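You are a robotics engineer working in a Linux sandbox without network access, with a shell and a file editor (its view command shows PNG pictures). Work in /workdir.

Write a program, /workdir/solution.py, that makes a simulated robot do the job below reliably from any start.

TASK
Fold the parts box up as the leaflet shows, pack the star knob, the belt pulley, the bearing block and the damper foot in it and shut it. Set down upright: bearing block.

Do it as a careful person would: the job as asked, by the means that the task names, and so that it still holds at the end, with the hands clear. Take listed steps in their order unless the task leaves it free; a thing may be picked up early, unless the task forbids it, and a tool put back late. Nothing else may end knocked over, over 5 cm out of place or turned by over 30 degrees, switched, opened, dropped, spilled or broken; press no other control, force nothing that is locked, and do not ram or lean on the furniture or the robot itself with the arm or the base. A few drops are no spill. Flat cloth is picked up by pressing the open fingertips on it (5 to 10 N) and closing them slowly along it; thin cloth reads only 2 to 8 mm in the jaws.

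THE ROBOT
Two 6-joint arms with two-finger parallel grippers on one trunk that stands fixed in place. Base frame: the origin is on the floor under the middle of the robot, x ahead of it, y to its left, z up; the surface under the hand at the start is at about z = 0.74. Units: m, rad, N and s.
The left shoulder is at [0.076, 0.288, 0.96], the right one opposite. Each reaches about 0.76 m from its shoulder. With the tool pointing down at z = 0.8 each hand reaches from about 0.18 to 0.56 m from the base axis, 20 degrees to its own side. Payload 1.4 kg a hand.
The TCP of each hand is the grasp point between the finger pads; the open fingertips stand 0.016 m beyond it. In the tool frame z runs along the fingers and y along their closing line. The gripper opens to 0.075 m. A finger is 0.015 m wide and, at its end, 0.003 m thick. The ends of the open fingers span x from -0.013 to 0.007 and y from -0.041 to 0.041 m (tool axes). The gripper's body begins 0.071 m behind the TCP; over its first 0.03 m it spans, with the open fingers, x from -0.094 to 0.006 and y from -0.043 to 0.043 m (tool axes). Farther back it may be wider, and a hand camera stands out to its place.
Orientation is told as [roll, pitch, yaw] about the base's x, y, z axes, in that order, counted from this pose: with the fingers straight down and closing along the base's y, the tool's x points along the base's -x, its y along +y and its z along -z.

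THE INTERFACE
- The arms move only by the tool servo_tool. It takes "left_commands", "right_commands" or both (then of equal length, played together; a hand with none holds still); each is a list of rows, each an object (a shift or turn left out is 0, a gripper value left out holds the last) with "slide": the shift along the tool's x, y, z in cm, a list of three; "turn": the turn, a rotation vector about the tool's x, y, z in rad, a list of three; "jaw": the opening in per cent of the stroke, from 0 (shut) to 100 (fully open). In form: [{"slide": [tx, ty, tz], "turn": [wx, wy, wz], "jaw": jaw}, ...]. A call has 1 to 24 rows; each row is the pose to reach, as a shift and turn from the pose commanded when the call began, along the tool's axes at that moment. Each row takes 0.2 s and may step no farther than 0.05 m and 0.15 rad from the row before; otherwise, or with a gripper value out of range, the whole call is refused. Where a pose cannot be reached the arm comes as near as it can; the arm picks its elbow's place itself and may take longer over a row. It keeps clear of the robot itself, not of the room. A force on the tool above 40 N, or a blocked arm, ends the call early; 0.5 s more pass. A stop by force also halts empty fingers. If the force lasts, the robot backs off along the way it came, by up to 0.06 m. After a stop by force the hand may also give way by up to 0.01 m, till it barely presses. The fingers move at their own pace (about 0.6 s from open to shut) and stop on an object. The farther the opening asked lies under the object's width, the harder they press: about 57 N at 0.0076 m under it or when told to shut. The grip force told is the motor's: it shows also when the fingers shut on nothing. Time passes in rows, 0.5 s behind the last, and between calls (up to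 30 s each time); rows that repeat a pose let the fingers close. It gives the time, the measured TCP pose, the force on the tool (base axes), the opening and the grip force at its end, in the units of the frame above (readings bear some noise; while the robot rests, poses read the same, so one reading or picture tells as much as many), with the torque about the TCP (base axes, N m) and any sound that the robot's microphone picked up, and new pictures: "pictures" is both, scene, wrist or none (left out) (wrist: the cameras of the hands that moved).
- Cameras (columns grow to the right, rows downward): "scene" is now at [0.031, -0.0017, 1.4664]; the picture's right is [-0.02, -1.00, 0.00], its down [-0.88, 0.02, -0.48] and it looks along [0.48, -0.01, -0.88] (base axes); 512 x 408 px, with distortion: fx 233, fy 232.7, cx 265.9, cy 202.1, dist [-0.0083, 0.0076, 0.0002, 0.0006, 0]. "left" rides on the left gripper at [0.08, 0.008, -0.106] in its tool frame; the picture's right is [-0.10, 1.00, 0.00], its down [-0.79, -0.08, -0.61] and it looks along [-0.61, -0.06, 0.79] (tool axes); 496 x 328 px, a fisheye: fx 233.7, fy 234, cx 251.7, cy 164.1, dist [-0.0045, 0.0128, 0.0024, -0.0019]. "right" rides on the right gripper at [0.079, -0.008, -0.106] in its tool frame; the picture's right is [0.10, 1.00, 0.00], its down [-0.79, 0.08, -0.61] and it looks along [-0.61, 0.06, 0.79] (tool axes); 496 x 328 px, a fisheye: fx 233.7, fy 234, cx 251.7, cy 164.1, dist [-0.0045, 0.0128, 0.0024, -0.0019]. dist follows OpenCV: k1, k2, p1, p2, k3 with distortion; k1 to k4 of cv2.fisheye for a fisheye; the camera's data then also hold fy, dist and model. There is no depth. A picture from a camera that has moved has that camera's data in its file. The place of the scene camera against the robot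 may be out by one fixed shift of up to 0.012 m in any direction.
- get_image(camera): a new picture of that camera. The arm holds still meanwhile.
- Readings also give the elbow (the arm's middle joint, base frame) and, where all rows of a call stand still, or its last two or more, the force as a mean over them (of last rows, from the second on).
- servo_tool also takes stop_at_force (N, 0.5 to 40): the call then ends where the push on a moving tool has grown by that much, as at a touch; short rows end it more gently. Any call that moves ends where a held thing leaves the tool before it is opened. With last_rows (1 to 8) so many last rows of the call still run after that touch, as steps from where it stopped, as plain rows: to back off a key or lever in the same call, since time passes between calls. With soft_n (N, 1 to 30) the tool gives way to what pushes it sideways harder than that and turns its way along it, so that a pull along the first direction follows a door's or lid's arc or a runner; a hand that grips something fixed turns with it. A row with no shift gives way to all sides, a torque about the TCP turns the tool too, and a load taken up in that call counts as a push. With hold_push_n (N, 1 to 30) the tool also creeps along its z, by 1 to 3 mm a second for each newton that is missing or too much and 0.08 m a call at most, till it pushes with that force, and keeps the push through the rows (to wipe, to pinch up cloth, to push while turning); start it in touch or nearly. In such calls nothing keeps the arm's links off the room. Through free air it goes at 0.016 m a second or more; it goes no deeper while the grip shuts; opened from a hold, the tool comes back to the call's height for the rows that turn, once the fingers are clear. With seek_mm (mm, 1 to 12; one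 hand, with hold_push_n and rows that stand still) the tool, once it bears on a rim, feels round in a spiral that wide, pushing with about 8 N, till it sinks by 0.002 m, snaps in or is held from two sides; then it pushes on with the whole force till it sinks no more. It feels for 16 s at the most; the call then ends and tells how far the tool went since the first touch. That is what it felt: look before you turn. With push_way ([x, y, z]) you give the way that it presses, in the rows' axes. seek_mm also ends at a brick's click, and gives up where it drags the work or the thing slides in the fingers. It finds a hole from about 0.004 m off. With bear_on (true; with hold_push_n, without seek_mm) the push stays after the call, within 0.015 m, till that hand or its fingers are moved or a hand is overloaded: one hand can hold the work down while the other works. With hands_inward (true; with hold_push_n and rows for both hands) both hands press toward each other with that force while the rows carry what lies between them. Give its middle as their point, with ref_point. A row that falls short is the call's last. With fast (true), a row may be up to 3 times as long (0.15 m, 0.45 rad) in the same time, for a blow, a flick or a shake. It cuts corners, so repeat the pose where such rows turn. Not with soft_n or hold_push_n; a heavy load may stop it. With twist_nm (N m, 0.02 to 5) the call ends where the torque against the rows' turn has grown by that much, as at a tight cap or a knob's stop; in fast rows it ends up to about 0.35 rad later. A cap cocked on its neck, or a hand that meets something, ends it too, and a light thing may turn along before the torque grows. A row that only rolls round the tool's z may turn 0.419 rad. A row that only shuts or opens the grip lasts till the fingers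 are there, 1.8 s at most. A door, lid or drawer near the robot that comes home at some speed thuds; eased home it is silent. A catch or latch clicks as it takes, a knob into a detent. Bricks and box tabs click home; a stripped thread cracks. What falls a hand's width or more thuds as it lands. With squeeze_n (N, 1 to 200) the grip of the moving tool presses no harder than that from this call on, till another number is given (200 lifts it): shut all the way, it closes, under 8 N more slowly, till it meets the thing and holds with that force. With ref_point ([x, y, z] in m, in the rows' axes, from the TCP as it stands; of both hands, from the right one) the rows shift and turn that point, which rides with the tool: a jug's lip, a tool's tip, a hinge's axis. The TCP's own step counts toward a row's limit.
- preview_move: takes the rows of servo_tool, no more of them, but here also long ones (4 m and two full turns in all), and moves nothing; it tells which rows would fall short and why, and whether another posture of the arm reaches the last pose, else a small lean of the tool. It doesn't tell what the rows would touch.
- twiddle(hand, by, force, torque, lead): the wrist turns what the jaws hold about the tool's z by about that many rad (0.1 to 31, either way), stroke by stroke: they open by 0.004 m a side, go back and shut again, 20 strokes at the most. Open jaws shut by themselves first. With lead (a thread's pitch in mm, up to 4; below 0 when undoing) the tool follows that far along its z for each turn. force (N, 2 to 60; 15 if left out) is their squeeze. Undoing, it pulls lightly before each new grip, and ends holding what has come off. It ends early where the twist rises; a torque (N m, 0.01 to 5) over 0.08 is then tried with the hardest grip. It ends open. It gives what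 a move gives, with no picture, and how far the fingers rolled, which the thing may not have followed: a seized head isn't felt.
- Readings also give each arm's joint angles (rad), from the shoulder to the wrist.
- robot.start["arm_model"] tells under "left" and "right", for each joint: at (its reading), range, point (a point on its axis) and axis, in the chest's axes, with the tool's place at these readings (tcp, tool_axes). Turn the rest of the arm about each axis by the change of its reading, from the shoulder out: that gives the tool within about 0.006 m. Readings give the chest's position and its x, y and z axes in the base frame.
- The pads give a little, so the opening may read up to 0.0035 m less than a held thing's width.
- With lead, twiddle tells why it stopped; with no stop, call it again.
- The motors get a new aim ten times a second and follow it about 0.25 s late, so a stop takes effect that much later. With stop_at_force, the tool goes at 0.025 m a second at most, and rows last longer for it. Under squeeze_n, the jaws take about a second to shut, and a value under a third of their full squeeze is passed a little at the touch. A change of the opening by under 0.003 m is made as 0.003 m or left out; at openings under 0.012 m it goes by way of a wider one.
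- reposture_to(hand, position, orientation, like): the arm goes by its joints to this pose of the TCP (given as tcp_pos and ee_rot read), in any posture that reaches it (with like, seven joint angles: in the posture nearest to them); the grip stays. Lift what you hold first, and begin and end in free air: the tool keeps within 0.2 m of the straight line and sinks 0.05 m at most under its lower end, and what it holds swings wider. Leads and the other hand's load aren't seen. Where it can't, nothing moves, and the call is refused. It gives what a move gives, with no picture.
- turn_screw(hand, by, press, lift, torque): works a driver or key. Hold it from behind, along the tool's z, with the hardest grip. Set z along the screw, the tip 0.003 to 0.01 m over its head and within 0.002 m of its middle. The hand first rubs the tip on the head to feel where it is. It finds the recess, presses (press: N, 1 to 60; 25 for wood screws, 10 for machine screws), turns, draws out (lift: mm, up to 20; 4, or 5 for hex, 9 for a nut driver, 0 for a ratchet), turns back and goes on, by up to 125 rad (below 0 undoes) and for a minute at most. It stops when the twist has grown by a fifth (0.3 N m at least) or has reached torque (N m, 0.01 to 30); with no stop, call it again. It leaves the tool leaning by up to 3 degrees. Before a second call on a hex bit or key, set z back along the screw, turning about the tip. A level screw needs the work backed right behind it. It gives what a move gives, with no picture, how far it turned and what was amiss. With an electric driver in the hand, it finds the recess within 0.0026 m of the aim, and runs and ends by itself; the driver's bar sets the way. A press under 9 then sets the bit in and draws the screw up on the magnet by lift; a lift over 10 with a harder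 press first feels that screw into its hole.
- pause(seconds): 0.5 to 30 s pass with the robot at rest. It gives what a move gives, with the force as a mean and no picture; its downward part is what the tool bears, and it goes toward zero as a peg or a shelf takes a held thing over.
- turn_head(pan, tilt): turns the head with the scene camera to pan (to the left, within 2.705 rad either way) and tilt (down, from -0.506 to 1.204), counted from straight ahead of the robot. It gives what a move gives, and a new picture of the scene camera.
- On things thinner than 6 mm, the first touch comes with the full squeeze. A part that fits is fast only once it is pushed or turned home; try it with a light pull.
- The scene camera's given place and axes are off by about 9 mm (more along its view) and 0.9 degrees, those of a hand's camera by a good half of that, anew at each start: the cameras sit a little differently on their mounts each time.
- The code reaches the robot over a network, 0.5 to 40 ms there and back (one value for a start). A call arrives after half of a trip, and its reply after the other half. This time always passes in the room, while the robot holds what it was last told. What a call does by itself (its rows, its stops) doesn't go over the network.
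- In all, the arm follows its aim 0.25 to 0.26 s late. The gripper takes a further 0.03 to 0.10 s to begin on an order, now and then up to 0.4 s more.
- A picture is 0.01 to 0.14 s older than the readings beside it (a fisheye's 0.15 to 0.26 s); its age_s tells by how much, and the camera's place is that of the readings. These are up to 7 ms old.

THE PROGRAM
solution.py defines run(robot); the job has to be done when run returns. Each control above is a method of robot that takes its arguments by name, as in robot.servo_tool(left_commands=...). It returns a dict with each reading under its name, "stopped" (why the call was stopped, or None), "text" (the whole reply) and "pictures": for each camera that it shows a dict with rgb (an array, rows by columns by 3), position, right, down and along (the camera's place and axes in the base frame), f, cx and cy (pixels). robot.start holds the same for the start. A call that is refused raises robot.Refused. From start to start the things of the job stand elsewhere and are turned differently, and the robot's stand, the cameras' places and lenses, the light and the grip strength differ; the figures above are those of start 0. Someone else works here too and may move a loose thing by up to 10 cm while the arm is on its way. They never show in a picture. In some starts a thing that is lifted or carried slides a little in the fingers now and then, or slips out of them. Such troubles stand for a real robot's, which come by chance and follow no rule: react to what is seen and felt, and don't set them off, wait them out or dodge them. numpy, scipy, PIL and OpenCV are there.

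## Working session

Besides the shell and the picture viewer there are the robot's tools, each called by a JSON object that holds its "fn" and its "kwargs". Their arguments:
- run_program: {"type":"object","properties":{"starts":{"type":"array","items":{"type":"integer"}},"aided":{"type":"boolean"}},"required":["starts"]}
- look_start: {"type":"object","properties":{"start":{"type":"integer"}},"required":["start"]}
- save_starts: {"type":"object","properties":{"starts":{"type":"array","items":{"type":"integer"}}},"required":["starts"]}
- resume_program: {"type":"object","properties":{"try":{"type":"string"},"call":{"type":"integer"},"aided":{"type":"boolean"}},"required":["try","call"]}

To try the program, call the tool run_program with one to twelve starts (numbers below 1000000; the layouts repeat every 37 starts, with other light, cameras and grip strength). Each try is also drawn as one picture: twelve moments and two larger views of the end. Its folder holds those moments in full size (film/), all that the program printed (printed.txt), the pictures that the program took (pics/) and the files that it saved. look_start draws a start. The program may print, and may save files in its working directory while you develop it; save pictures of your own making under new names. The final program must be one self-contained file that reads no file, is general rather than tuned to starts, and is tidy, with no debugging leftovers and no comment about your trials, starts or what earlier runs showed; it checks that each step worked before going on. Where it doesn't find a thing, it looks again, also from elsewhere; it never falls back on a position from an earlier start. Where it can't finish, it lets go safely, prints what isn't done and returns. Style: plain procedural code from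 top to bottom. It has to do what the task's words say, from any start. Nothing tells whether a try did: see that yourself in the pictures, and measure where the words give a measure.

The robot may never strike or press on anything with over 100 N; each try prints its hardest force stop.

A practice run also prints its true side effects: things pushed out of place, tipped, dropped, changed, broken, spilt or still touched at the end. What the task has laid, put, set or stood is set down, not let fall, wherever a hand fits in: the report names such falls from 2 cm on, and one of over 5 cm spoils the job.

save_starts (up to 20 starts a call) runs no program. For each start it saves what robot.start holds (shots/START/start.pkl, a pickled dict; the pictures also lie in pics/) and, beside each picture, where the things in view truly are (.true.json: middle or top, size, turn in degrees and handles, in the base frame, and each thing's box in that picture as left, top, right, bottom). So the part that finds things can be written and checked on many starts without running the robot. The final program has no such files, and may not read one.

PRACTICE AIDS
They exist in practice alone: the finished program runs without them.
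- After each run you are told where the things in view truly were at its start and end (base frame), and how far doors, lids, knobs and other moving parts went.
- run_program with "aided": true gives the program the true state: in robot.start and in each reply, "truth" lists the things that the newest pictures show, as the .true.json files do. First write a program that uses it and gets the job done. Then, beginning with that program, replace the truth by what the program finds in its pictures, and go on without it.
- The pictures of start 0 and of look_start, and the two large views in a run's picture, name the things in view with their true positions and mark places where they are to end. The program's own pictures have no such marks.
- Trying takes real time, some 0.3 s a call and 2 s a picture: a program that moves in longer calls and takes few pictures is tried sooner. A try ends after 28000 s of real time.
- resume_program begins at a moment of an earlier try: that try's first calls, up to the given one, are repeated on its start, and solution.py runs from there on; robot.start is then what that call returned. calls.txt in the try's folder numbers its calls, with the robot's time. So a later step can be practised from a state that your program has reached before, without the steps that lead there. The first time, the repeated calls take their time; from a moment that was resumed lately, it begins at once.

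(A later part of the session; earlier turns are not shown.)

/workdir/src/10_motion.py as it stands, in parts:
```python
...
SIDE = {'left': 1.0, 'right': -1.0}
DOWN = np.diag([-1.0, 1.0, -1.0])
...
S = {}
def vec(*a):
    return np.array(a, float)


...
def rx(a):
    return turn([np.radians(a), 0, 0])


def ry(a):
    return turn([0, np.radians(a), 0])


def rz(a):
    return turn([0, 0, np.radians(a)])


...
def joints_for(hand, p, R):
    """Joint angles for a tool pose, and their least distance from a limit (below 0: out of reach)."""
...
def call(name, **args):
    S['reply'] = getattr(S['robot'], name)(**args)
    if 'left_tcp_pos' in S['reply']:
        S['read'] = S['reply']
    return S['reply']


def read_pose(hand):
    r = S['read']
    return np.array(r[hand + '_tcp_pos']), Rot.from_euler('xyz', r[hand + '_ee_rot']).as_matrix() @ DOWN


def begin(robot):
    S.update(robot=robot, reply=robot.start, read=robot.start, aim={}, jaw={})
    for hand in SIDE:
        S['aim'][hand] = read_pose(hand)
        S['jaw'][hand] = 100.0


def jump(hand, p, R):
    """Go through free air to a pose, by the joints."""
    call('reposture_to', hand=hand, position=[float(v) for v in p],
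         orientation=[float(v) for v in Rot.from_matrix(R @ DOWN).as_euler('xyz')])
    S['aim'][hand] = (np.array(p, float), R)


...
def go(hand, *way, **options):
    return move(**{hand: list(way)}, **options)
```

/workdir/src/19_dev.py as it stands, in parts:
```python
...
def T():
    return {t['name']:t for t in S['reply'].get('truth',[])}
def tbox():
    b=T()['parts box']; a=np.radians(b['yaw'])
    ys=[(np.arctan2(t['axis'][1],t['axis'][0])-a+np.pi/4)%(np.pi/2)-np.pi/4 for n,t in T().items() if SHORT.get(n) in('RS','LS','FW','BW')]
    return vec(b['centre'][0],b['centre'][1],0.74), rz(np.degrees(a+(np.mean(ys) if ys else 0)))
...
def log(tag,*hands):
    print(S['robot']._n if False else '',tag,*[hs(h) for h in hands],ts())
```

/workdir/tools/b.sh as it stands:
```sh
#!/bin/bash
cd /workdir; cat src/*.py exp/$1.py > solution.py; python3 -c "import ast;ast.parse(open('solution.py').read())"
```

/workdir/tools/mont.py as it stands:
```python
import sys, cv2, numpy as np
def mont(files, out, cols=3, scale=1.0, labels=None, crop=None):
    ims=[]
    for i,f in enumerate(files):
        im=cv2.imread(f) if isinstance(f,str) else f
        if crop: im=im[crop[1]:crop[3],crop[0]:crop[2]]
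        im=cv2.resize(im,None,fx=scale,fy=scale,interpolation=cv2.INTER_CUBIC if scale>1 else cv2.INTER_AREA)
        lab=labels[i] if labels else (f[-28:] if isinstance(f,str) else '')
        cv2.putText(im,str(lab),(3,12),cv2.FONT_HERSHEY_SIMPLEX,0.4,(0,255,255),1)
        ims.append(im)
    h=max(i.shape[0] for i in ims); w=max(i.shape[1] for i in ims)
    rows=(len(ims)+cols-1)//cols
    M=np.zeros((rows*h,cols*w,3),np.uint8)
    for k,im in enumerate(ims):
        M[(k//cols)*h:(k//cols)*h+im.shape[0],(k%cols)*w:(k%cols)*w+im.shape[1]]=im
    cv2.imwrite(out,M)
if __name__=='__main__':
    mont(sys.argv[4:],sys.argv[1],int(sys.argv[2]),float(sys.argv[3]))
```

{"fn": "run_program", "kwargs": {"starts": [27], "aided": true}}

```text
start 27: the program ran to its end; ended at 36 s after 46 calls; force stops 0; side effects: none; picture: runs/008_start27/film.png
truly, at the start (base frame, m): parts box middle [0.356, 0.091, 0.741], turned -85.0 degrees; star knob middle [0.448, -0.259, 0.756], turned 90.0 degrees; parts box inside top [0.357, 0.091, 0.743], turned -85.0 degrees; belt pulley middle [0.448, -0.187, 0.755], turned 90.0 degrees; bearing block middle [0.35, -0.259, 0.758], turned 180.0 degrees; damper foot middle [0.35, -0.187, 0.756], turned 90.0 degrees; parts box front wall middle [0.263, 0.083, 0.741], turned to -0.0 degrees (shut 90.0, open 0.0); parts box wall top middle [0.238, 0.08, 0.741], turned to -0.0 degrees (shut 90.0, open 0.0); parts box inner wall middle [0.214, 0.078, 0.741], turned to -0.0 degrees (shut 90.0, open 0.0); parts box right front ear middle [0.271, -0.025, 0.741], turned to -0.0 degrees (shut 90.0, open 0.0); parts box right side middle [0.366, -0.016, 0.741], turned to 0.0 degrees (shut 90.0, open 0.0); parts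 box left front ear middle [0.251, 0.19, 0.741], turned to -0.0 degrees (shut 90.0, open 0.0); parts box left side middle [0.346, 0.199, 0.741], turned to 0.0 degrees (shut 90.0, open 0.0); parts box back wall middle [0.448, 0.1, 0.741], turned to -0.0 degrees (shut 90.0, open 0.0); parts box right back ear middle [0.458, -0.008, 0.741], turned to 0.0 degrees (shut 90.0, open 0.0); order tray middle [0.398, -0.223, 0.747], turned 90.0 degrees
truly, at the end (base frame, m): parts box middle [0.356, 0.091, 0.742], turned -85.0 degrees; parts box inside top [0.357, 0.091, 0.743], turned -85.0 degrees; belt pulley middle [0.448, -0.187, 0.755], turned 90.0 degrees; bearing block middle [0.35, -0.259, 0.758], turned 180.0 degrees; damper foot middle [0.35, -0.187, 0.756], turned 90.0 degrees; parts box right front ear middle [0.271, -0.025, 0.742], turned to -0.0 degrees (shut 90.0, open 0.0); parts box right side middle [0.366, -0.016, 0.742], turned to 0.0 degrees (shut 90.0, open 0.0); parts box front wall middle [0.263, 0.083, 0.741], turned to -0.0 degrees (shut 90.0, open 0.0); parts box back wall middle [0.448, 0.1, 0.742], turned to 0.0 degrees (shut 90.0, open 0.0); parts box left side middle [0.346, 0.199, 0.742], turned to 0.0 degrees (shut 90.0, open 0.0); parts box wall top middle [0.238, 0.08, 0.741], turned to -0.0 degrees (shut 90.0, open 0.0); parts box right back ear middle [0.458, -0.008, 0.742], turned to 0.0 degrees (shut 90.0, open 0.0); parts box inner wall middle [0.214, 0.078, 0.741], turned to -0.0 degrees (shut 90.0, open 0.0); parts box left back ear middle [0.438, 0.207, 0.742], turned to 0.0 degrees (shut 90.0, open 0.0); parts box left front ear middle [0.251, 0.19, 0.742], turned to -0.0 degrees (shut 90.0, open 0.0); parts box lid middle [0.536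, 0.108, 0.742], turned to -0.0 degrees (shut 90.0, open 0.0)
truly, parts that move: parts box front wall turns from 90 (shut) to 0 (open) degrees: -0 at the start, -0 to -0 on the way, -0 at the end; parts box wall top turns from 90 (shut) to 0 (open) degrees: -0 at the start, -0 to -0 on the way, -0 at the end; parts box inner wall turns from 90 (shut) to 0 (open) degrees: -0 at the start, -0 to -0 on the way, -0 at the end; parts box right front ear turns from 90 (shut) to 0 (open) degrees: -0 at the start, -0 to -0 on the way, -0 at the end; parts box right side turns from 90 (shut) to 0 (open) degrees: 0 at the start, 0 to 0 on the way, 0 at the end; parts box left front ear turns from 90 (shut) to 0 (open) degrees: -0 at the start, -0 to -0 on the way, -0 at the end; parts box left side turns from 90 (shut) to 0 (open) degrees: 0 at the start, 0 to 0 on the way, 0 at the end; parts box back wall turns from 90 (shut) to 0 (open) degrees: -0 at the start, -0 to -0 on the way, 0 at the end
56, 0.091, 0.741] -85.0 t0 
 -2 l p[350.5  93.7 753.1] e[-5.5  2.7 15.1] r[ 0.3  2.  -0.3] F[-0.2  2.2 32.2] g0.0 box [0.356, 0.091, 0.741] -85.0 t0 
 2 l p[351.6  92.9 755.6] e[-4.4  1.9 13.6] r[ 0.   1.6 -0.3] F[ 0.5  2.1 29.6] g0.0 box [0.356, 0.091, 0.741] -85.0 t0 
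 6 l p[352.4  92.1 757.4] e[-3.6  1.1 11.4] r[-0.1  1.3 -0.3] F[ 2.6  1.1 25.2] g0.0 box [0.356, 0.091, 0.741] -85.0 t0 
 10 l p[354.4  90.8 758.6] e[-1.6 -0.2  8.6] r[-0.4  0.9 -0.3] F[ 3.9  1.1 20.5] g0.0 box [0.356, 0.091, 0.741] -85.0 t0 
 14 l p[354.9  90.8 759.2] e[-1.1 -0.2  5.2] r[-0.5  0.8 -0.3] F[ 0.8  1.7 12. ] g0.0 box [0.356, 0.091, 0.741] -85.0 t0 
 18 l p[355.   90.8 759.9] e[-1.  -0.2  1.9] r[-0.4  0.6 -0.3] F[ 2.8 -0.7  6.3] g0.0 box [0.356, 0.091, 0.741] -85.0 t0 
 22 l p[355.3  90.8 760.7] e[-0.7 -0.2 -1.3] r[-0.5  0.5 -0.3] F[ 2.4 -0.2  0.5] g0.0 box [0.356, 0.091, 0.741] -85.0 t0 
 26 l p[355.4  90.2 764.1] e[-0.6 -0.8 -1.9] r[-0.5  0.4 -0.2] F[-0.8 -0.1 -1.8] g0.0 box [0.356, 0.091, 0.742] -85.0 t0 
 30 l p[355.6  90.3 768.4] e[-0.4 -0.7 -1.6] r[-0.5  0.4 -0.2] F[ 0.3  0.  -2.4] g0.0 box [0.356, 0.091, 0.742] -85.0 t0 
stopped: stopped in row 5 (left hand): the force on the tool changed by as much as was asked; the commanded pose now lies on the row's line, as far along as the tool got
 stop l p[355.3  89.9 760.3] e[0. 0. 0.] r[0. 0. 0.] F[-0.7  0.   2. ] g0.0 box [0.356, 0.091, 0.741] -85.0 t0 
clock: 31.4
left_tcp_pos: [0.3553, 0.0899, 0.7603]
left_ee_rot: [-0.01, 0.007, -0.003]
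left_wrist_force: [-0.7, 0.0, 2.0]
left_wrist_torque: [-0.04, 0.0, 0.0]
left_finger_gap: 0.0
left_grasp_force: 42.6
left_joint angles: [0.55, 0.747, 0.0, 1.719, 0.677, 1.559, 0.546]
left_elbow: [0.23, 0.1961, 1.15
 up l p[354.5  90.7 788.8] e[-0.8  0.8 -1.5] r[ 0.3 -0.3 -0.2] F[ 0.1  0.6 -1.3] g0.0 box [0.356, 0.091, 0.742] -85.0 t0 
 down l p[355.9  90.8 763.7] e[-0.1 -0.2  1.7] r[ 0.2 -0.4 -0.1] F[-0.8  0.6  1.3] g0.0 box [0.356, 0.091, 0.742] -85.0 t0 
 hold l p[355.3  91.4 759.4] e[-0.7  0.4 -2.6] r[ 0.3 -0.2 -0. ] F[ 0.1  0.6 10.1] g0.0 box [0.356, 0.091, 0.741] -85.0 t0 
clock: 35.0
left_tcp_pos: [0.3553, 0.0914, 0.7594]
left_ee_rot: [-0.004, 0.004, -0.003]
left_wrist_force: [0.1, 0.6, 10.1]
left_mean force: [-1.18, 0.94, 8.68]
left_still pressing with: 8
left_wrist_torque: [0.01, -0.04, 0.03]
left_finger_gap: 0.0
left_grasp_force: 42.0
left_joint angles: [0.548, 0.
 up l p[354.8  91.9 782.4] e[-1.2  0.9 -9.6] r[ 0.3 -0.2 -0.1] F[ 1.6 -1.7 -1.7] g0.0 box [0.356, 0.091, 0.742] -85.0 t0
```

```bash
cd /workdir; head -16 runs/008_start27/printed.txt | cut -c1-110; ls runs/008_start27/pics/*.png | xargs -n1 basename | tr '\n' ' '; python3 - <<'EOF'
import sys,glob; sys.path.insert(0,'tools')
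from mont import *; from cam import *
fs=sorted(glob.glob('runs/008_start27/pics/*_right.png'))[1:]
fl=sorted(glob.glob('runs/008_start27/pics/*_left.png'))[1:]
fs=[fs[0],fs[2],fs[4],fs[6],fl[0],fl[-1]]
mont([cv2.imread(f)[::-1,::-1].copy() for f in fs],'v/a.png',2,1.7,labels=[f[-14:] for f in fs])
EOF
```

```text
 a l p[360.6  60.5 860. ] e[0.6 0.5 0. ] r[ 0.3 -0.2  0.3] F[-1.4  0.7 -0.3] g74.9 r p[329.7 -90.1 860.7] e[-0
 b l p[299.9 100.1 859.1] e[-0.1  0.1 -0.9] r[0.3 0.4 0.2] F[ 1.5 -1.2  0. ] g0.0 box [0.356, 0.091, 0.741] -8
 30 l p[355.9  91.7 771.7] e[-0.1  0.7  1.7] r[ 0.1  0.1 -0.3] F[-0.3  0.8  1.1] g0.0 box [0.356, 0.091, 0.741
 26 l p[355.5  92.  767.3] e[-0.5  1.   1.3] r[ 0.1  0.1 -0.3] F[0.  0.6 1.4] g0.0 box [0.356, 0.091, 0.741] -
 24 l p[355.6  91.6 765.3] e[-0.4  0.6  1.3] r[ 0.1  0.1 -0.3] F[ 0.  -0.2  1.1] g0.0 box [0.356, 0.091, 0.741
 22 l p[355.9  91.2 763.6] e[-0.1  0.2  1.6] r[ 0.   0.1 -0.3] F[-0.3  0.6  0.9] g0.0 box [0.356, 0.091, 0.741
 20 l p[355.7  91.2 761.1] e[-0.3  0.2  1.1] r[ 0.1  0.1 -0.3] F[-2.6  1.9  1.2] g0.0 box [0.356, 0.091, 0.741
 18 l p[355.5  91.2 760.3] e[-0.5  0.2  2.3] r[ 0.1  0.1 -0.3] F[-0.2  0.2  2.9] g0.0 box [0.356, 0.091, 0.741
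 16 l p[355.5  91.5 759.8] e[-0.5  0.5  3.8] r[ 0.1  0.2 -0.3] F[1.6 0.5 8.3] g0.0 box [0.356, 0.091, 0.741] -
 14 l p[355.7  91.5 759.5] e[-0.3  0.5  5.5] r[ 0.2  0.3 -0.2] F[-1.7  2.3 10.1] g0.0 box [0.356, 0.091, 0.741
 12 l p[355.2  91.3 759.1] e[-0.8  0.3  7.1] r[ 0.1  0.4 -0.3] F[ 2.  -0.2 15.8] g0.0 box [0.356, 0.091, 0.741
 10 l p[354.6  91.  758.8] e[-1.4  0.   8.8] r[ 0.1  0.5 -0.3] F[-0.1  1.9 18.9] g0.0 box [0.356, 0.091, 0.741
 6 l p[354.3  91.2 758. ] e[-1.7  0.2 12. ] r[-0.2  0.9 -0.3] F[ 0.9  1.5 26.8] g0.0 box [0.356, 0.091, 0.741]
 2 l p[352.   92.7 755.6] e[-4.   1.7 13.6] r[ 0.   1.6 -0.3] F[ 0.8  1.9 29.7] g0.0 box [0.356, 0.091, 0.741]
 -2 l p[350.5  93.7 753.1] e[-5.5  2.7 15.1] r[ 0.3  2.  -0.3] F[-0.2  2.2 32.2] g0.0 box [0.356, 0.091, 0.741
 2 l p[351.6  92.9 755.6] e[-4.4  1.9 13.6] r[ 0.   1.6 -0.3] F[ 0.5  2.1 29.6] g0.0 box [0.356, 0.091, 0.741]
000_left.png 000_right.png 000_scene.png 004_right.png 006_right.png 007_left.png 011_right.png 017_left.png 018_right.png 023_left.png 024_right.png 028_left.png 029_right.png 033_left.png 034_right.png 037_left.png 038_right.png 040_left.png 041_right.png 044_left.png 045_right.png 
```

View /workdir/v/a.png

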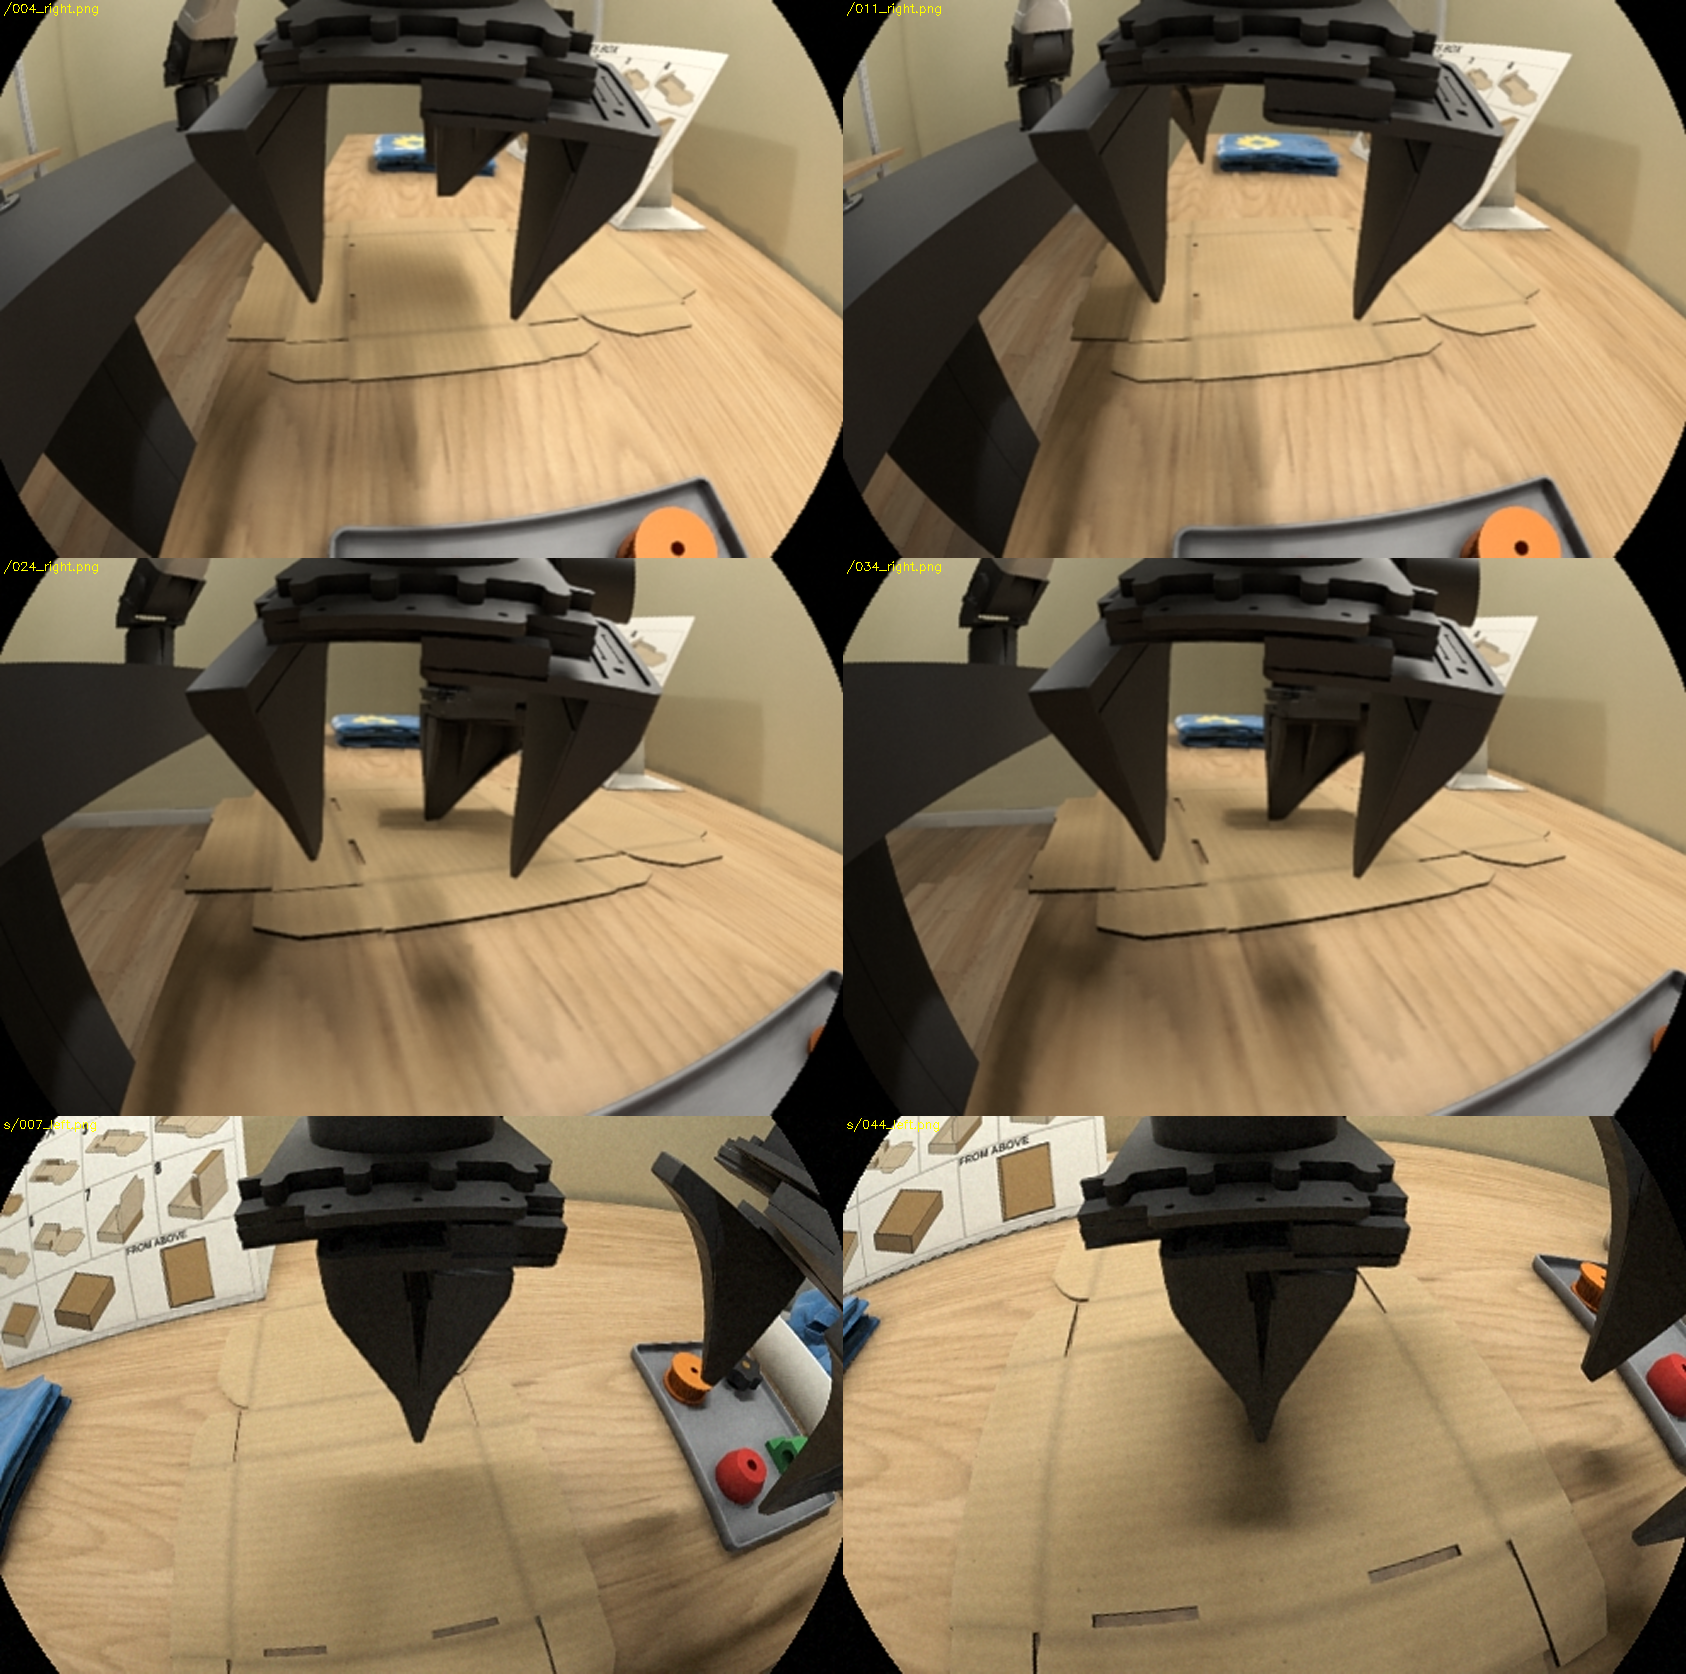

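```bash
cd /workdir
cat > exp/e2.py <<'EOF'
def run(robot):
    begin(robot)
    c,B=tbox()
    def P(pt,R,f,jaw=None):
        R=B@R@DOWN
        return (c+B@np.array(pt)/1000-R@np.array(f)/1000,R,jaw)
    RL=ry(-15)@rz(90)
    go('left',P((-45,0,60),RL,(0,0,16),0),P((-45,0,0),RL,(0,0,16)),step=.02); log('hold','left')
    R=ry(20)@rz(90); f=(0,-15,16)
    go('right',P((145,0,60),R,f,40),P((145,0,15),R,f))
    go('right',P((145,0,-10),R,f),step=.004,stop_at_force=5); log('touch','right')
    p,Rr=read_pose('right'); z0=(p+Rr@np.array(f)/1000)[2]*1000-740; print('z0',z0)
    for x,z in [(135,-1),(130,-1),(127,-1),(125,0),(124,3),(123,6),(122,10),(118,18),(110,25),(100,28),(90,30),(86,32),(130,40)]:
        go('right',P((x,0,z0+z),R,f),step=.004,pictures='wrist'); log((x,z),'right')
    def push(a,r=33):
        return P((86.5+r*np.cos(np.radians(a))+1.5*np.sin(np.radians(a)),0,z0+1+r*np.sin(np.radians(a))-1.5*np.cos(np.radians(a))),ry(max(0,20-(a-70)) if a>70 else 20)@rz(90),f)
    for top in (100,115,130,150):
        go('right',push(30),*[push(a) for a in range(40,top+1,5)],step=.01,pictures='wrist'); log(('push',top),'right')
        go('right',*[push(a) for a in range(top,29,-10)],step=.01,pictures='wrist'); log('free','right')
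        call('pause',seconds=5); call('get_image',camera='right'); log('wait')
EOF
tools/b.sh e2
```

```text
(no output)
```

{"fn": "run_program", "kwargs": {"starts": [27], "aided": true}}

```text
start 27: the program ran to its end; ended at 74 s after 32 calls; force stops 0; side effects: order box is still touched; picture: runs/009_start27/film.png
truly, at the start (base frame, m): parts box middle [0.356, 0.091, 0.741], turned -85.0 degrees; star knob middle [0.448, -0.259, 0.756], turned 90.0 degrees; parts box inside top [0.357, 0.091, 0.743], turned -85.0 degrees; belt pulley middle [0.448, -0.187, 0.755], turned 90.0 degrees; bearing block middle [0.35, -0.259, 0.758], turned 180.0 degrees; damper foot middle [0.35, -0.187, 0.756], turned 90.0 degrees; parts box front wall middle [0.263, 0.083, 0.741], turned to -0.0 degrees (shut 90.0, open 0.0); parts box wall top middle [0.238, 0.08, 0.741], turned to -0.0 degrees (shut 90.0, open 0.0); parts box inner wall middle [0.214, 0.078, 0.741], turned to -0.0 degrees (shut 90.0, open 0.0); parts box right front ear middle [0.271, -0.025, 0.741], turned to -0.0 degrees (shut 90.0, open 0.0); parts box right side middle [0.366, -0.016, 0.741], turned to 0.0 degrees (shut 90.0, open 0.0); parts box left front ear middle [0.251, 0.19, 0.741], turned to -0.0 degrees (shut 90.0, open 0.0); parts box left side middle [0.346, 0.199, 0.741], turned to 0.0 degrees (shut 90.0, open 0.0); parts box back wall middle [0.448, 0.1, 0.741], turned to -0.0 degrees (shut 90.0, open 0.0); parts box right back ear middle [0.458, -0.008, 0.741], turned to 0.0 degrees (shut 90.0, open 0.0); order tray middle [0.398, -0.223, 0.747], turned 90.0 degrees
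truly, at the end (base frame, m): parts box middle [0.355, 0.091, 0.741], turned -85.0 degrees; star knob middle [0.448, -0.259, 0.756], turned 90.0 degrees; parts box inside top [0.357, 0.091, 0.743], turned -85.0 degrees; belt pulley middle [0.448, -0.187, 0.755], turned 90.0 degrees; bearing block middle [0.35, -0.259, 0.758], turned 180.0 degrees; damper foot middle [0.35, -0.187, 0.756], turned 90.0 degrees; parts box right side middle [0.365, -0.017, 0.742], turned to 0.0 degrees (shut 90.0, open 0.0); parts box left side middle [0.345, 0.199, 0.742], turned to 0.0 degrees (shut 90.0, open 0.0); parts box right back ear middle [0.457, -0.008, 0.742], turned to 0.0 degrees (shut 90.0, open 0.0); parts box right front ear middle [0.27, -0.026, 0.742], turned to 0.0 degrees (shut 90.0, open 0.0); parts box back wall middle [0.448, 0.1, 0.741], turned to -0.0 degrees (shut 90.0, open 0.0); parts box front wall middle [0.262, 0.082, 0.742], turned to 0.0 degrees (shut 90.0, open 0.0); parts box left back ear middle [0.437, 0.207, 0.742], turned to 0.0 degrees (shut 90.0, open 0.0); parts box left front ear middle [0.25, 0.19, 0.742], turned to 0.0 degrees (shut 90.0, open 0.0); parts box wall top middle [0.238, 0.08, 0.742], turned to -0.0 degrees (shut 90.0, open 0.0); parts box inner wall middle [0.213, 0.078, 0.742], turned to -0.0 degrees (shut 90.0, open 0.0)
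truly, parts that move: parts box front wall turns from 90 (shut) to 0 (open) degrees: -0 at the start, -0 to -0 on the way, 0 at the end; parts box wall top turns from 90 (shut) to 0 (open) degrees: -0 at the start, -0 to -0 on the way, -0 at the end; parts box inner wall turns from 90 (shut) to 0 (open) degrees: -0 at the start, -0 to -0 on the way, -0 at the end; parts box right front ear turns from 90 (shut) to 0 (open) degrees: -0 at the start, -0 to -0 on the way, 0 at the end; parts box right side turns from 90 (shut) to 0 (open) degrees: 0 at the start, 0 to 0 on the way, 0 at the end; parts box left front ear turns from 90 (shut) to 0 (open) degrees: -0 at the start, -0 to -0 on the way, 0 at the end; parts box left side turns from 90 (shut) to 0 (open) degrees: 0 at the start, 0 to 0 on the way, 0 at the end; parts box back wall turns from 90 (shut) to 0 (open) degrees: -0 at the start, -0 to -0 on the way, -0 at the end
x [0.356, 0.091, 0.741] -85.0 t0 
 (125, 0) r p[366.  -28.  765.7] e[-0.4 -3.1  0. ] r[-0.5 -0.   0.1] F[-2.3 -2.7  2.4] g30.2 box [0.356, 0.091, 0.741] -85.0 t0 
 (124, 3) r p[366.5 -25.9 767.5] e[ 0.2 -2.  -1.2] r[-0.2 -0.2  0.1] F[-1.3 -1.1  0.5] g29.9 box [0.356, 0.091, 0.741] -85.0 t0 
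 (123, 6) r p[367.  -24.  769.2] e[ 0.7 -1.1 -2.5] r[ 0.  -0.3  0.1] F[-0.7 -0.8 -1.3] g29.9 box [0.356, 0.091, 0.741] -85.0 t0 
 (122, 10) r p[367.2 -22.9 773.3] e[ 1.  -1.  -2.4] r[ 0.  -0.3  0.1] F[ 0.1 -0.1 -0.9] g29.9 box [0.356, 0.091, 0.741] -85.0 t0 
 (118, 18) r p[367.1 -18.8 780.7] e[ 1.3 -0.9 -3. ] r[ 0.1 -0.2  0.1] F[-1.3 -0.6 -0.8] g29.9 box [0.356, 0.091, 0.741] -85.0 t0 
 (110, 25) r p[366.  -10.1 788.6] e[ 0.9 -0.1 -2.1] r[ 0.2 -0.2  0.1] F[-1.4 -0.7 -0.5] g29.9 box [0.356, 0.091, 0.741] -85.0 t0 
 (100, 28) r p[366.4   0.7 794.2] e[2.2 0.7 0.5] r[ 0.6 -0.5  0.1] F[-1.6 -2.1  0.9] g29.9 box [0.356, 0.091, 0.741] -85.0 t0 
 (90, 30) r p[365.3  10.9 796.6] e[2.  0.9 0.9] r[ 0.8 -0.3  0.2] F[-3.4 -2.2  0.8] g29.9 box [0.356, 0.091, 0.741] -85.0 t0 
 (86, 32) r p[364.3  15.2 799.7] e[1.4 1.3 2. ] r[ 0.8 -0.3  0.2] F[-0.3  0.6  0. ] g29.9 box [0.356, 0.091, 0.741] -85.0 t0 
 (130, 40) r p[366.7 -29.  804. ] e[-0.2  0.9 -1.7] r[ 0.1  0.1 -0.4] F[ 2.5  2.1 -1.3] g29.9 box [0.356, 0.091, 0.741] -85.0 t0 
 ('push', 100) r p[363.6  25.  796.7] e[1.6 1.  1.4] r[ 0.8 -0.3  0.1] F[-3.  -3.   1.1] g29.9 box [0.356, 0.091, 0.741] -85.0 t0 
 free r p[366.  -14.6 783. ] e[0.4 1.2 1.1] r[ 0.2 -0.1 -0.6] F[-0.5  0.1  0.8] g29.9 box [0.356, 0.091, 0.741] -85.0 t0 
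 wait box [0.355, 0.091, 0.741] -85.0 t0 
 ('push', 115) r p[361.8  33.5 794.3] e[0.5 1.2 1.2] r[ 0.8 -0.4 -0. ] F[-2.8 -3.2  0.1] g29.9 box [0.355, 0.091, 0.741] -85.0 t0 
 free r p[365.8 -13.8 784.5] e[0.3 0.5 0.1] r[ 0.1  0.  -0.6] F[1.7 1.  0.6] g29.9 box [0.355, 0.091, 0.741] -85.0 t0 
 wait box [0.355, 0.091, 0.741] -85.0 t0 
 ('push', 130) r p[361.9  41.6 790.7] e[1.3 1.8 1.9] r[ 0.9 -0.1 -0.2] F[-3.3 -3.   0.4] g29.9 box [0.355, 0.091, 0.741] -85.0 t0 
 free r p[366.2 -15.4 782.9] e[0.6 0.4 1. ] r[ 0.4 -0.1 -0.6] F[0.4 0.8 2.2] g29.9 box [0.355, 0.091, 0.741] -85.0 t0 
 wait box [0.355, 0.091, 0.741] -85.0 t0 
 ('push', 150) r p[362.8  47.5 784.4] e[ 2.9 -0.   4.1] r[ 0.8 -0.2 -0.3] F[-2.7 -4.2  0.8] g29.9 box [0.355, 0.091, 0.741] -85.0 t0 
 free r p[366.4 -16.4 784.3] e[ 0.8 -0.6  2.4] r[ 0.3 -0.1 -0.7] F[-1.1 -0.6  1.1] g29.9 box [0.355, 0.091, 0.741] -85.0 t0 
 wait box [0.355, 0.091, 0.741] -85.0 t0
```

```bash
cd /workdir; head -8 runs/009_start27/printed.txt | cut -c1-110; cat > tools/show.py <<'EOF'
import sys,glob,os; sys.path.insert(0,'/workdir/tools')
from mont import *
# show.py run cam i,j,k [cols scale crop]
run=sorted(glob.glob(f'/workdir/runs/{sys.argv[1]}*'))[-1] if sys.argv[1]!='last' else max(glob.glob('/workdir/runs/*'),key=lambda d:int(os.path.basename(d).split('_')[0]))
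fs=sorted(glob.glob(f'{run}/pics/*{sys.argv[2]}.png'),key=lambda f:int(os.path.basename(f).split('_')[0]))
print(run,len(fs))
if ':' in sys.argv[3]: fs=eval(f'fs[{sys.argv[3]}]')
else: fs=[fs[int(i)] for i in sys.argv[3].split(',')]
cols=int(sys.argv[4]) if len(sys.argv)>4 else 3; sc=float(sys.argv[5]) if len(sys.argv)>5 else 1
crop=[int(v) for v in sys.argv[6].split(',')] if len(sys.argv)>6 else None
mont([cv2.imread(f) if 'scene' in f else cv2.imread(f)[::-1,::-1].copy() for f in fs],'/workdir/v/a.png',cols,sc,labels=[os.path.basename(f) for f in fs],crop=crop)
EOF
python3 tools/show.py last right 1:7 3 2 150,100,400,300
```

```text
 hold l p[350.9 139.8 758.4] e[-0.7 -0.1  2.9] r[-0.   0.2  0.1] F[-0.6  1.   7.1] g0.0 box [0.356, 0.091, 0.7
stopped: stopped in row 5 (right hand): the force on the tool changed by as much as was asked; the commanded p
 touch r p[367.9 -46.3 765.6] e[0. 0. 0.] r[0. 0. 0.] F[ 0.2 -0.9  1.2] g29.9 box [0.356, 0.091, 0.741] -85.0 
z0 5.51365914218286
 (135, -1) r p[367.2 -37.8 765.4] e[-0.1 -2.9  0.7] r[-0.6 -0.1 -0.2] F[-2.4 -1.   1.5] g29.9 box [0.356, 0.09
 (130, -1) r p[367.1 -31.4 765.9] e[ 0.2 -1.5  1.2] r[-0.3 -0.1 -0.2] F[2.  0.1 3.5] g30.2 box [0.356, 0.091, 
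 (127, -1) r p[366.8 -30.3 765.5] e[ 0.2 -3.4  0.8] r[-0.6 -0.1 -0. ] F[-1.9 -4.6  4. ] g30.2 box [0.356, 0.09
 (125, 0) r p[366.  -28.  765.7] e[-0.4 -3.1  0. ] r[-0.5 -0.   0.1] F[-2.3 -2.7  2.4] g30.2 box [0.356, 0.091
/workdir/runs/009_start27 26
```

View /workdir/v/a.png

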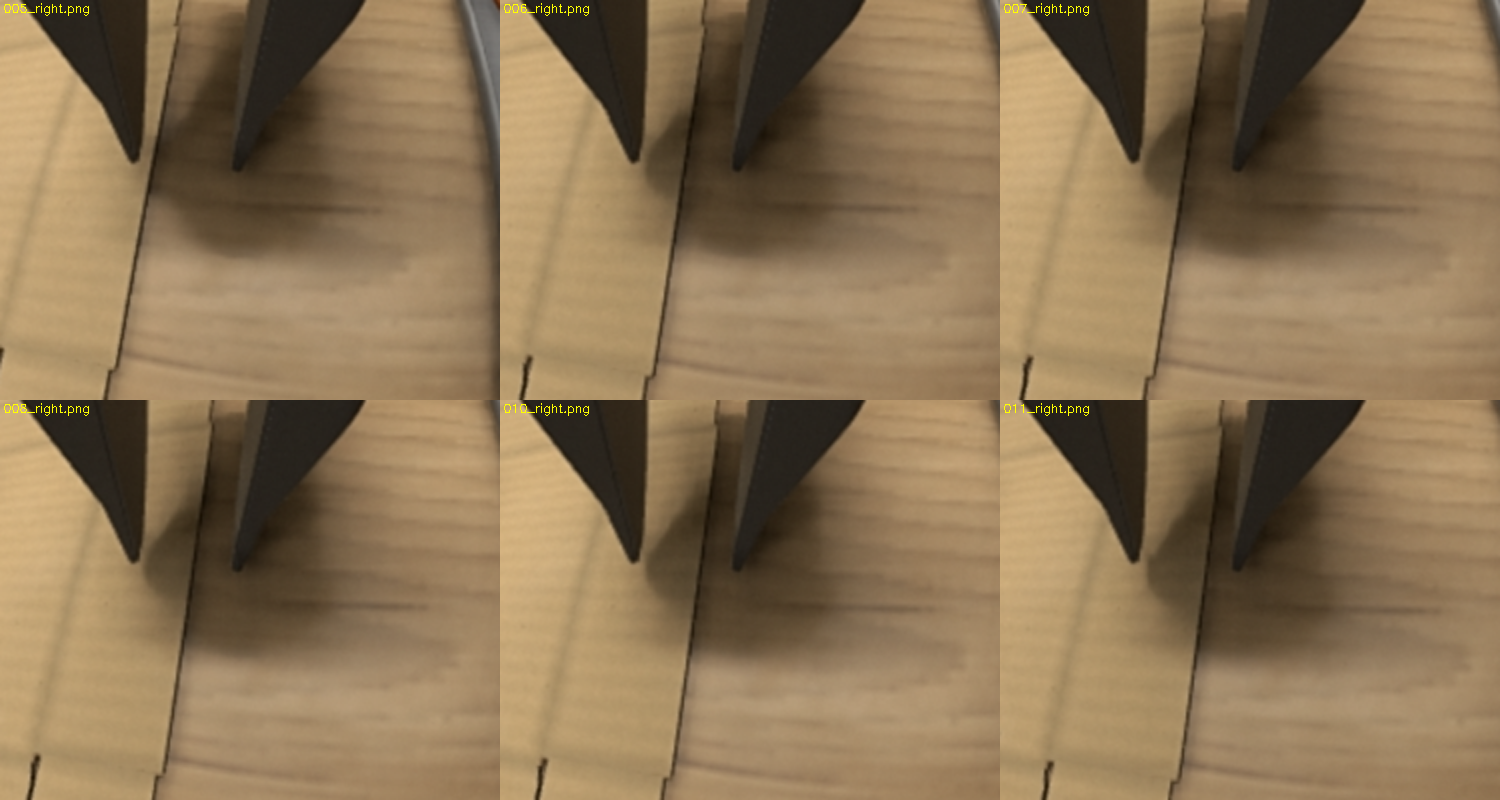

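```bash
cd /workdir
cat >> src/19_dev.py <<'EOF'
import pickle
REC=[]
def rec(cam,tag=''):
    r=S['reply']; p=r['pictures'][cam]
    REC.append(dict(cam=cam,tag=tag,pic=p,read={k:v for k,v in S['read'].items() if k not in('pictures','text','truth')},truth=T(),aim=dict(S['aim'])))
def dump():
    pickle.dump(REC,open('rec.pkl','wb'))
EOF
cat > exp/e3.py <<'EOF'
def run(robot):
    begin(robot)
    c,B=tbox(); rng=np.random.default_rng(1)
    rec('scene');rec('left');rec('right')
    park={'left':(vec(.25,.40,.97),DOWN),'right':(vec(.25,-.40,.97),DOWN)}
    jump('right',*park['right']);jump('left',*park['left'])
    for pan,tilt in ((.25,1.1),(0,1.0),(.5,1.2)):
        call('turn_head',pan=pan,tilt=tilt); rec('scene')
    for h in SIDE:
        n=0
        while n<22:
            R=rz(rng.uniform(-70,70)-SIDE[h]*20)@rx(rng.uniform(-30,30))@ry(rng.uniform(-35,10))@DOWN
            tgt=c+B@vec(rng.uniform(-.1,.1),rng.uniform(-.1,.15),0)
            look=R@vec(-.35,0,.93); hgt=rng.uniform(.045,.12)
            p=tgt-look*hgt/-look[2]
            if joints_for(h,p,R)[1]<.1 or (p+R@vec(.1,0,-.11))[0]<.21 or p[0]<.26 or p[0]>.52 or look[2]>-.6: continue
            jaw=[100,40,100,0][n%4]
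            a=S['aim'][h][0]
            go(h,(vec(*a[:2],max(a[2],.82)),None,None),(vec(*p[:2],max(p[2],.82)),R,jaw),(p,R,jaw),(p,R,jaw),(p,R,jaw),step=.045,pictures='wrist'); rec(h); n+=1
        a=S['aim'][h][0]
        go(h,(vec(*a[:2],.9),None,100),(*park[h],None))
    dump()
EOF
tools/b.sh e3
```

```text
(no output)
```

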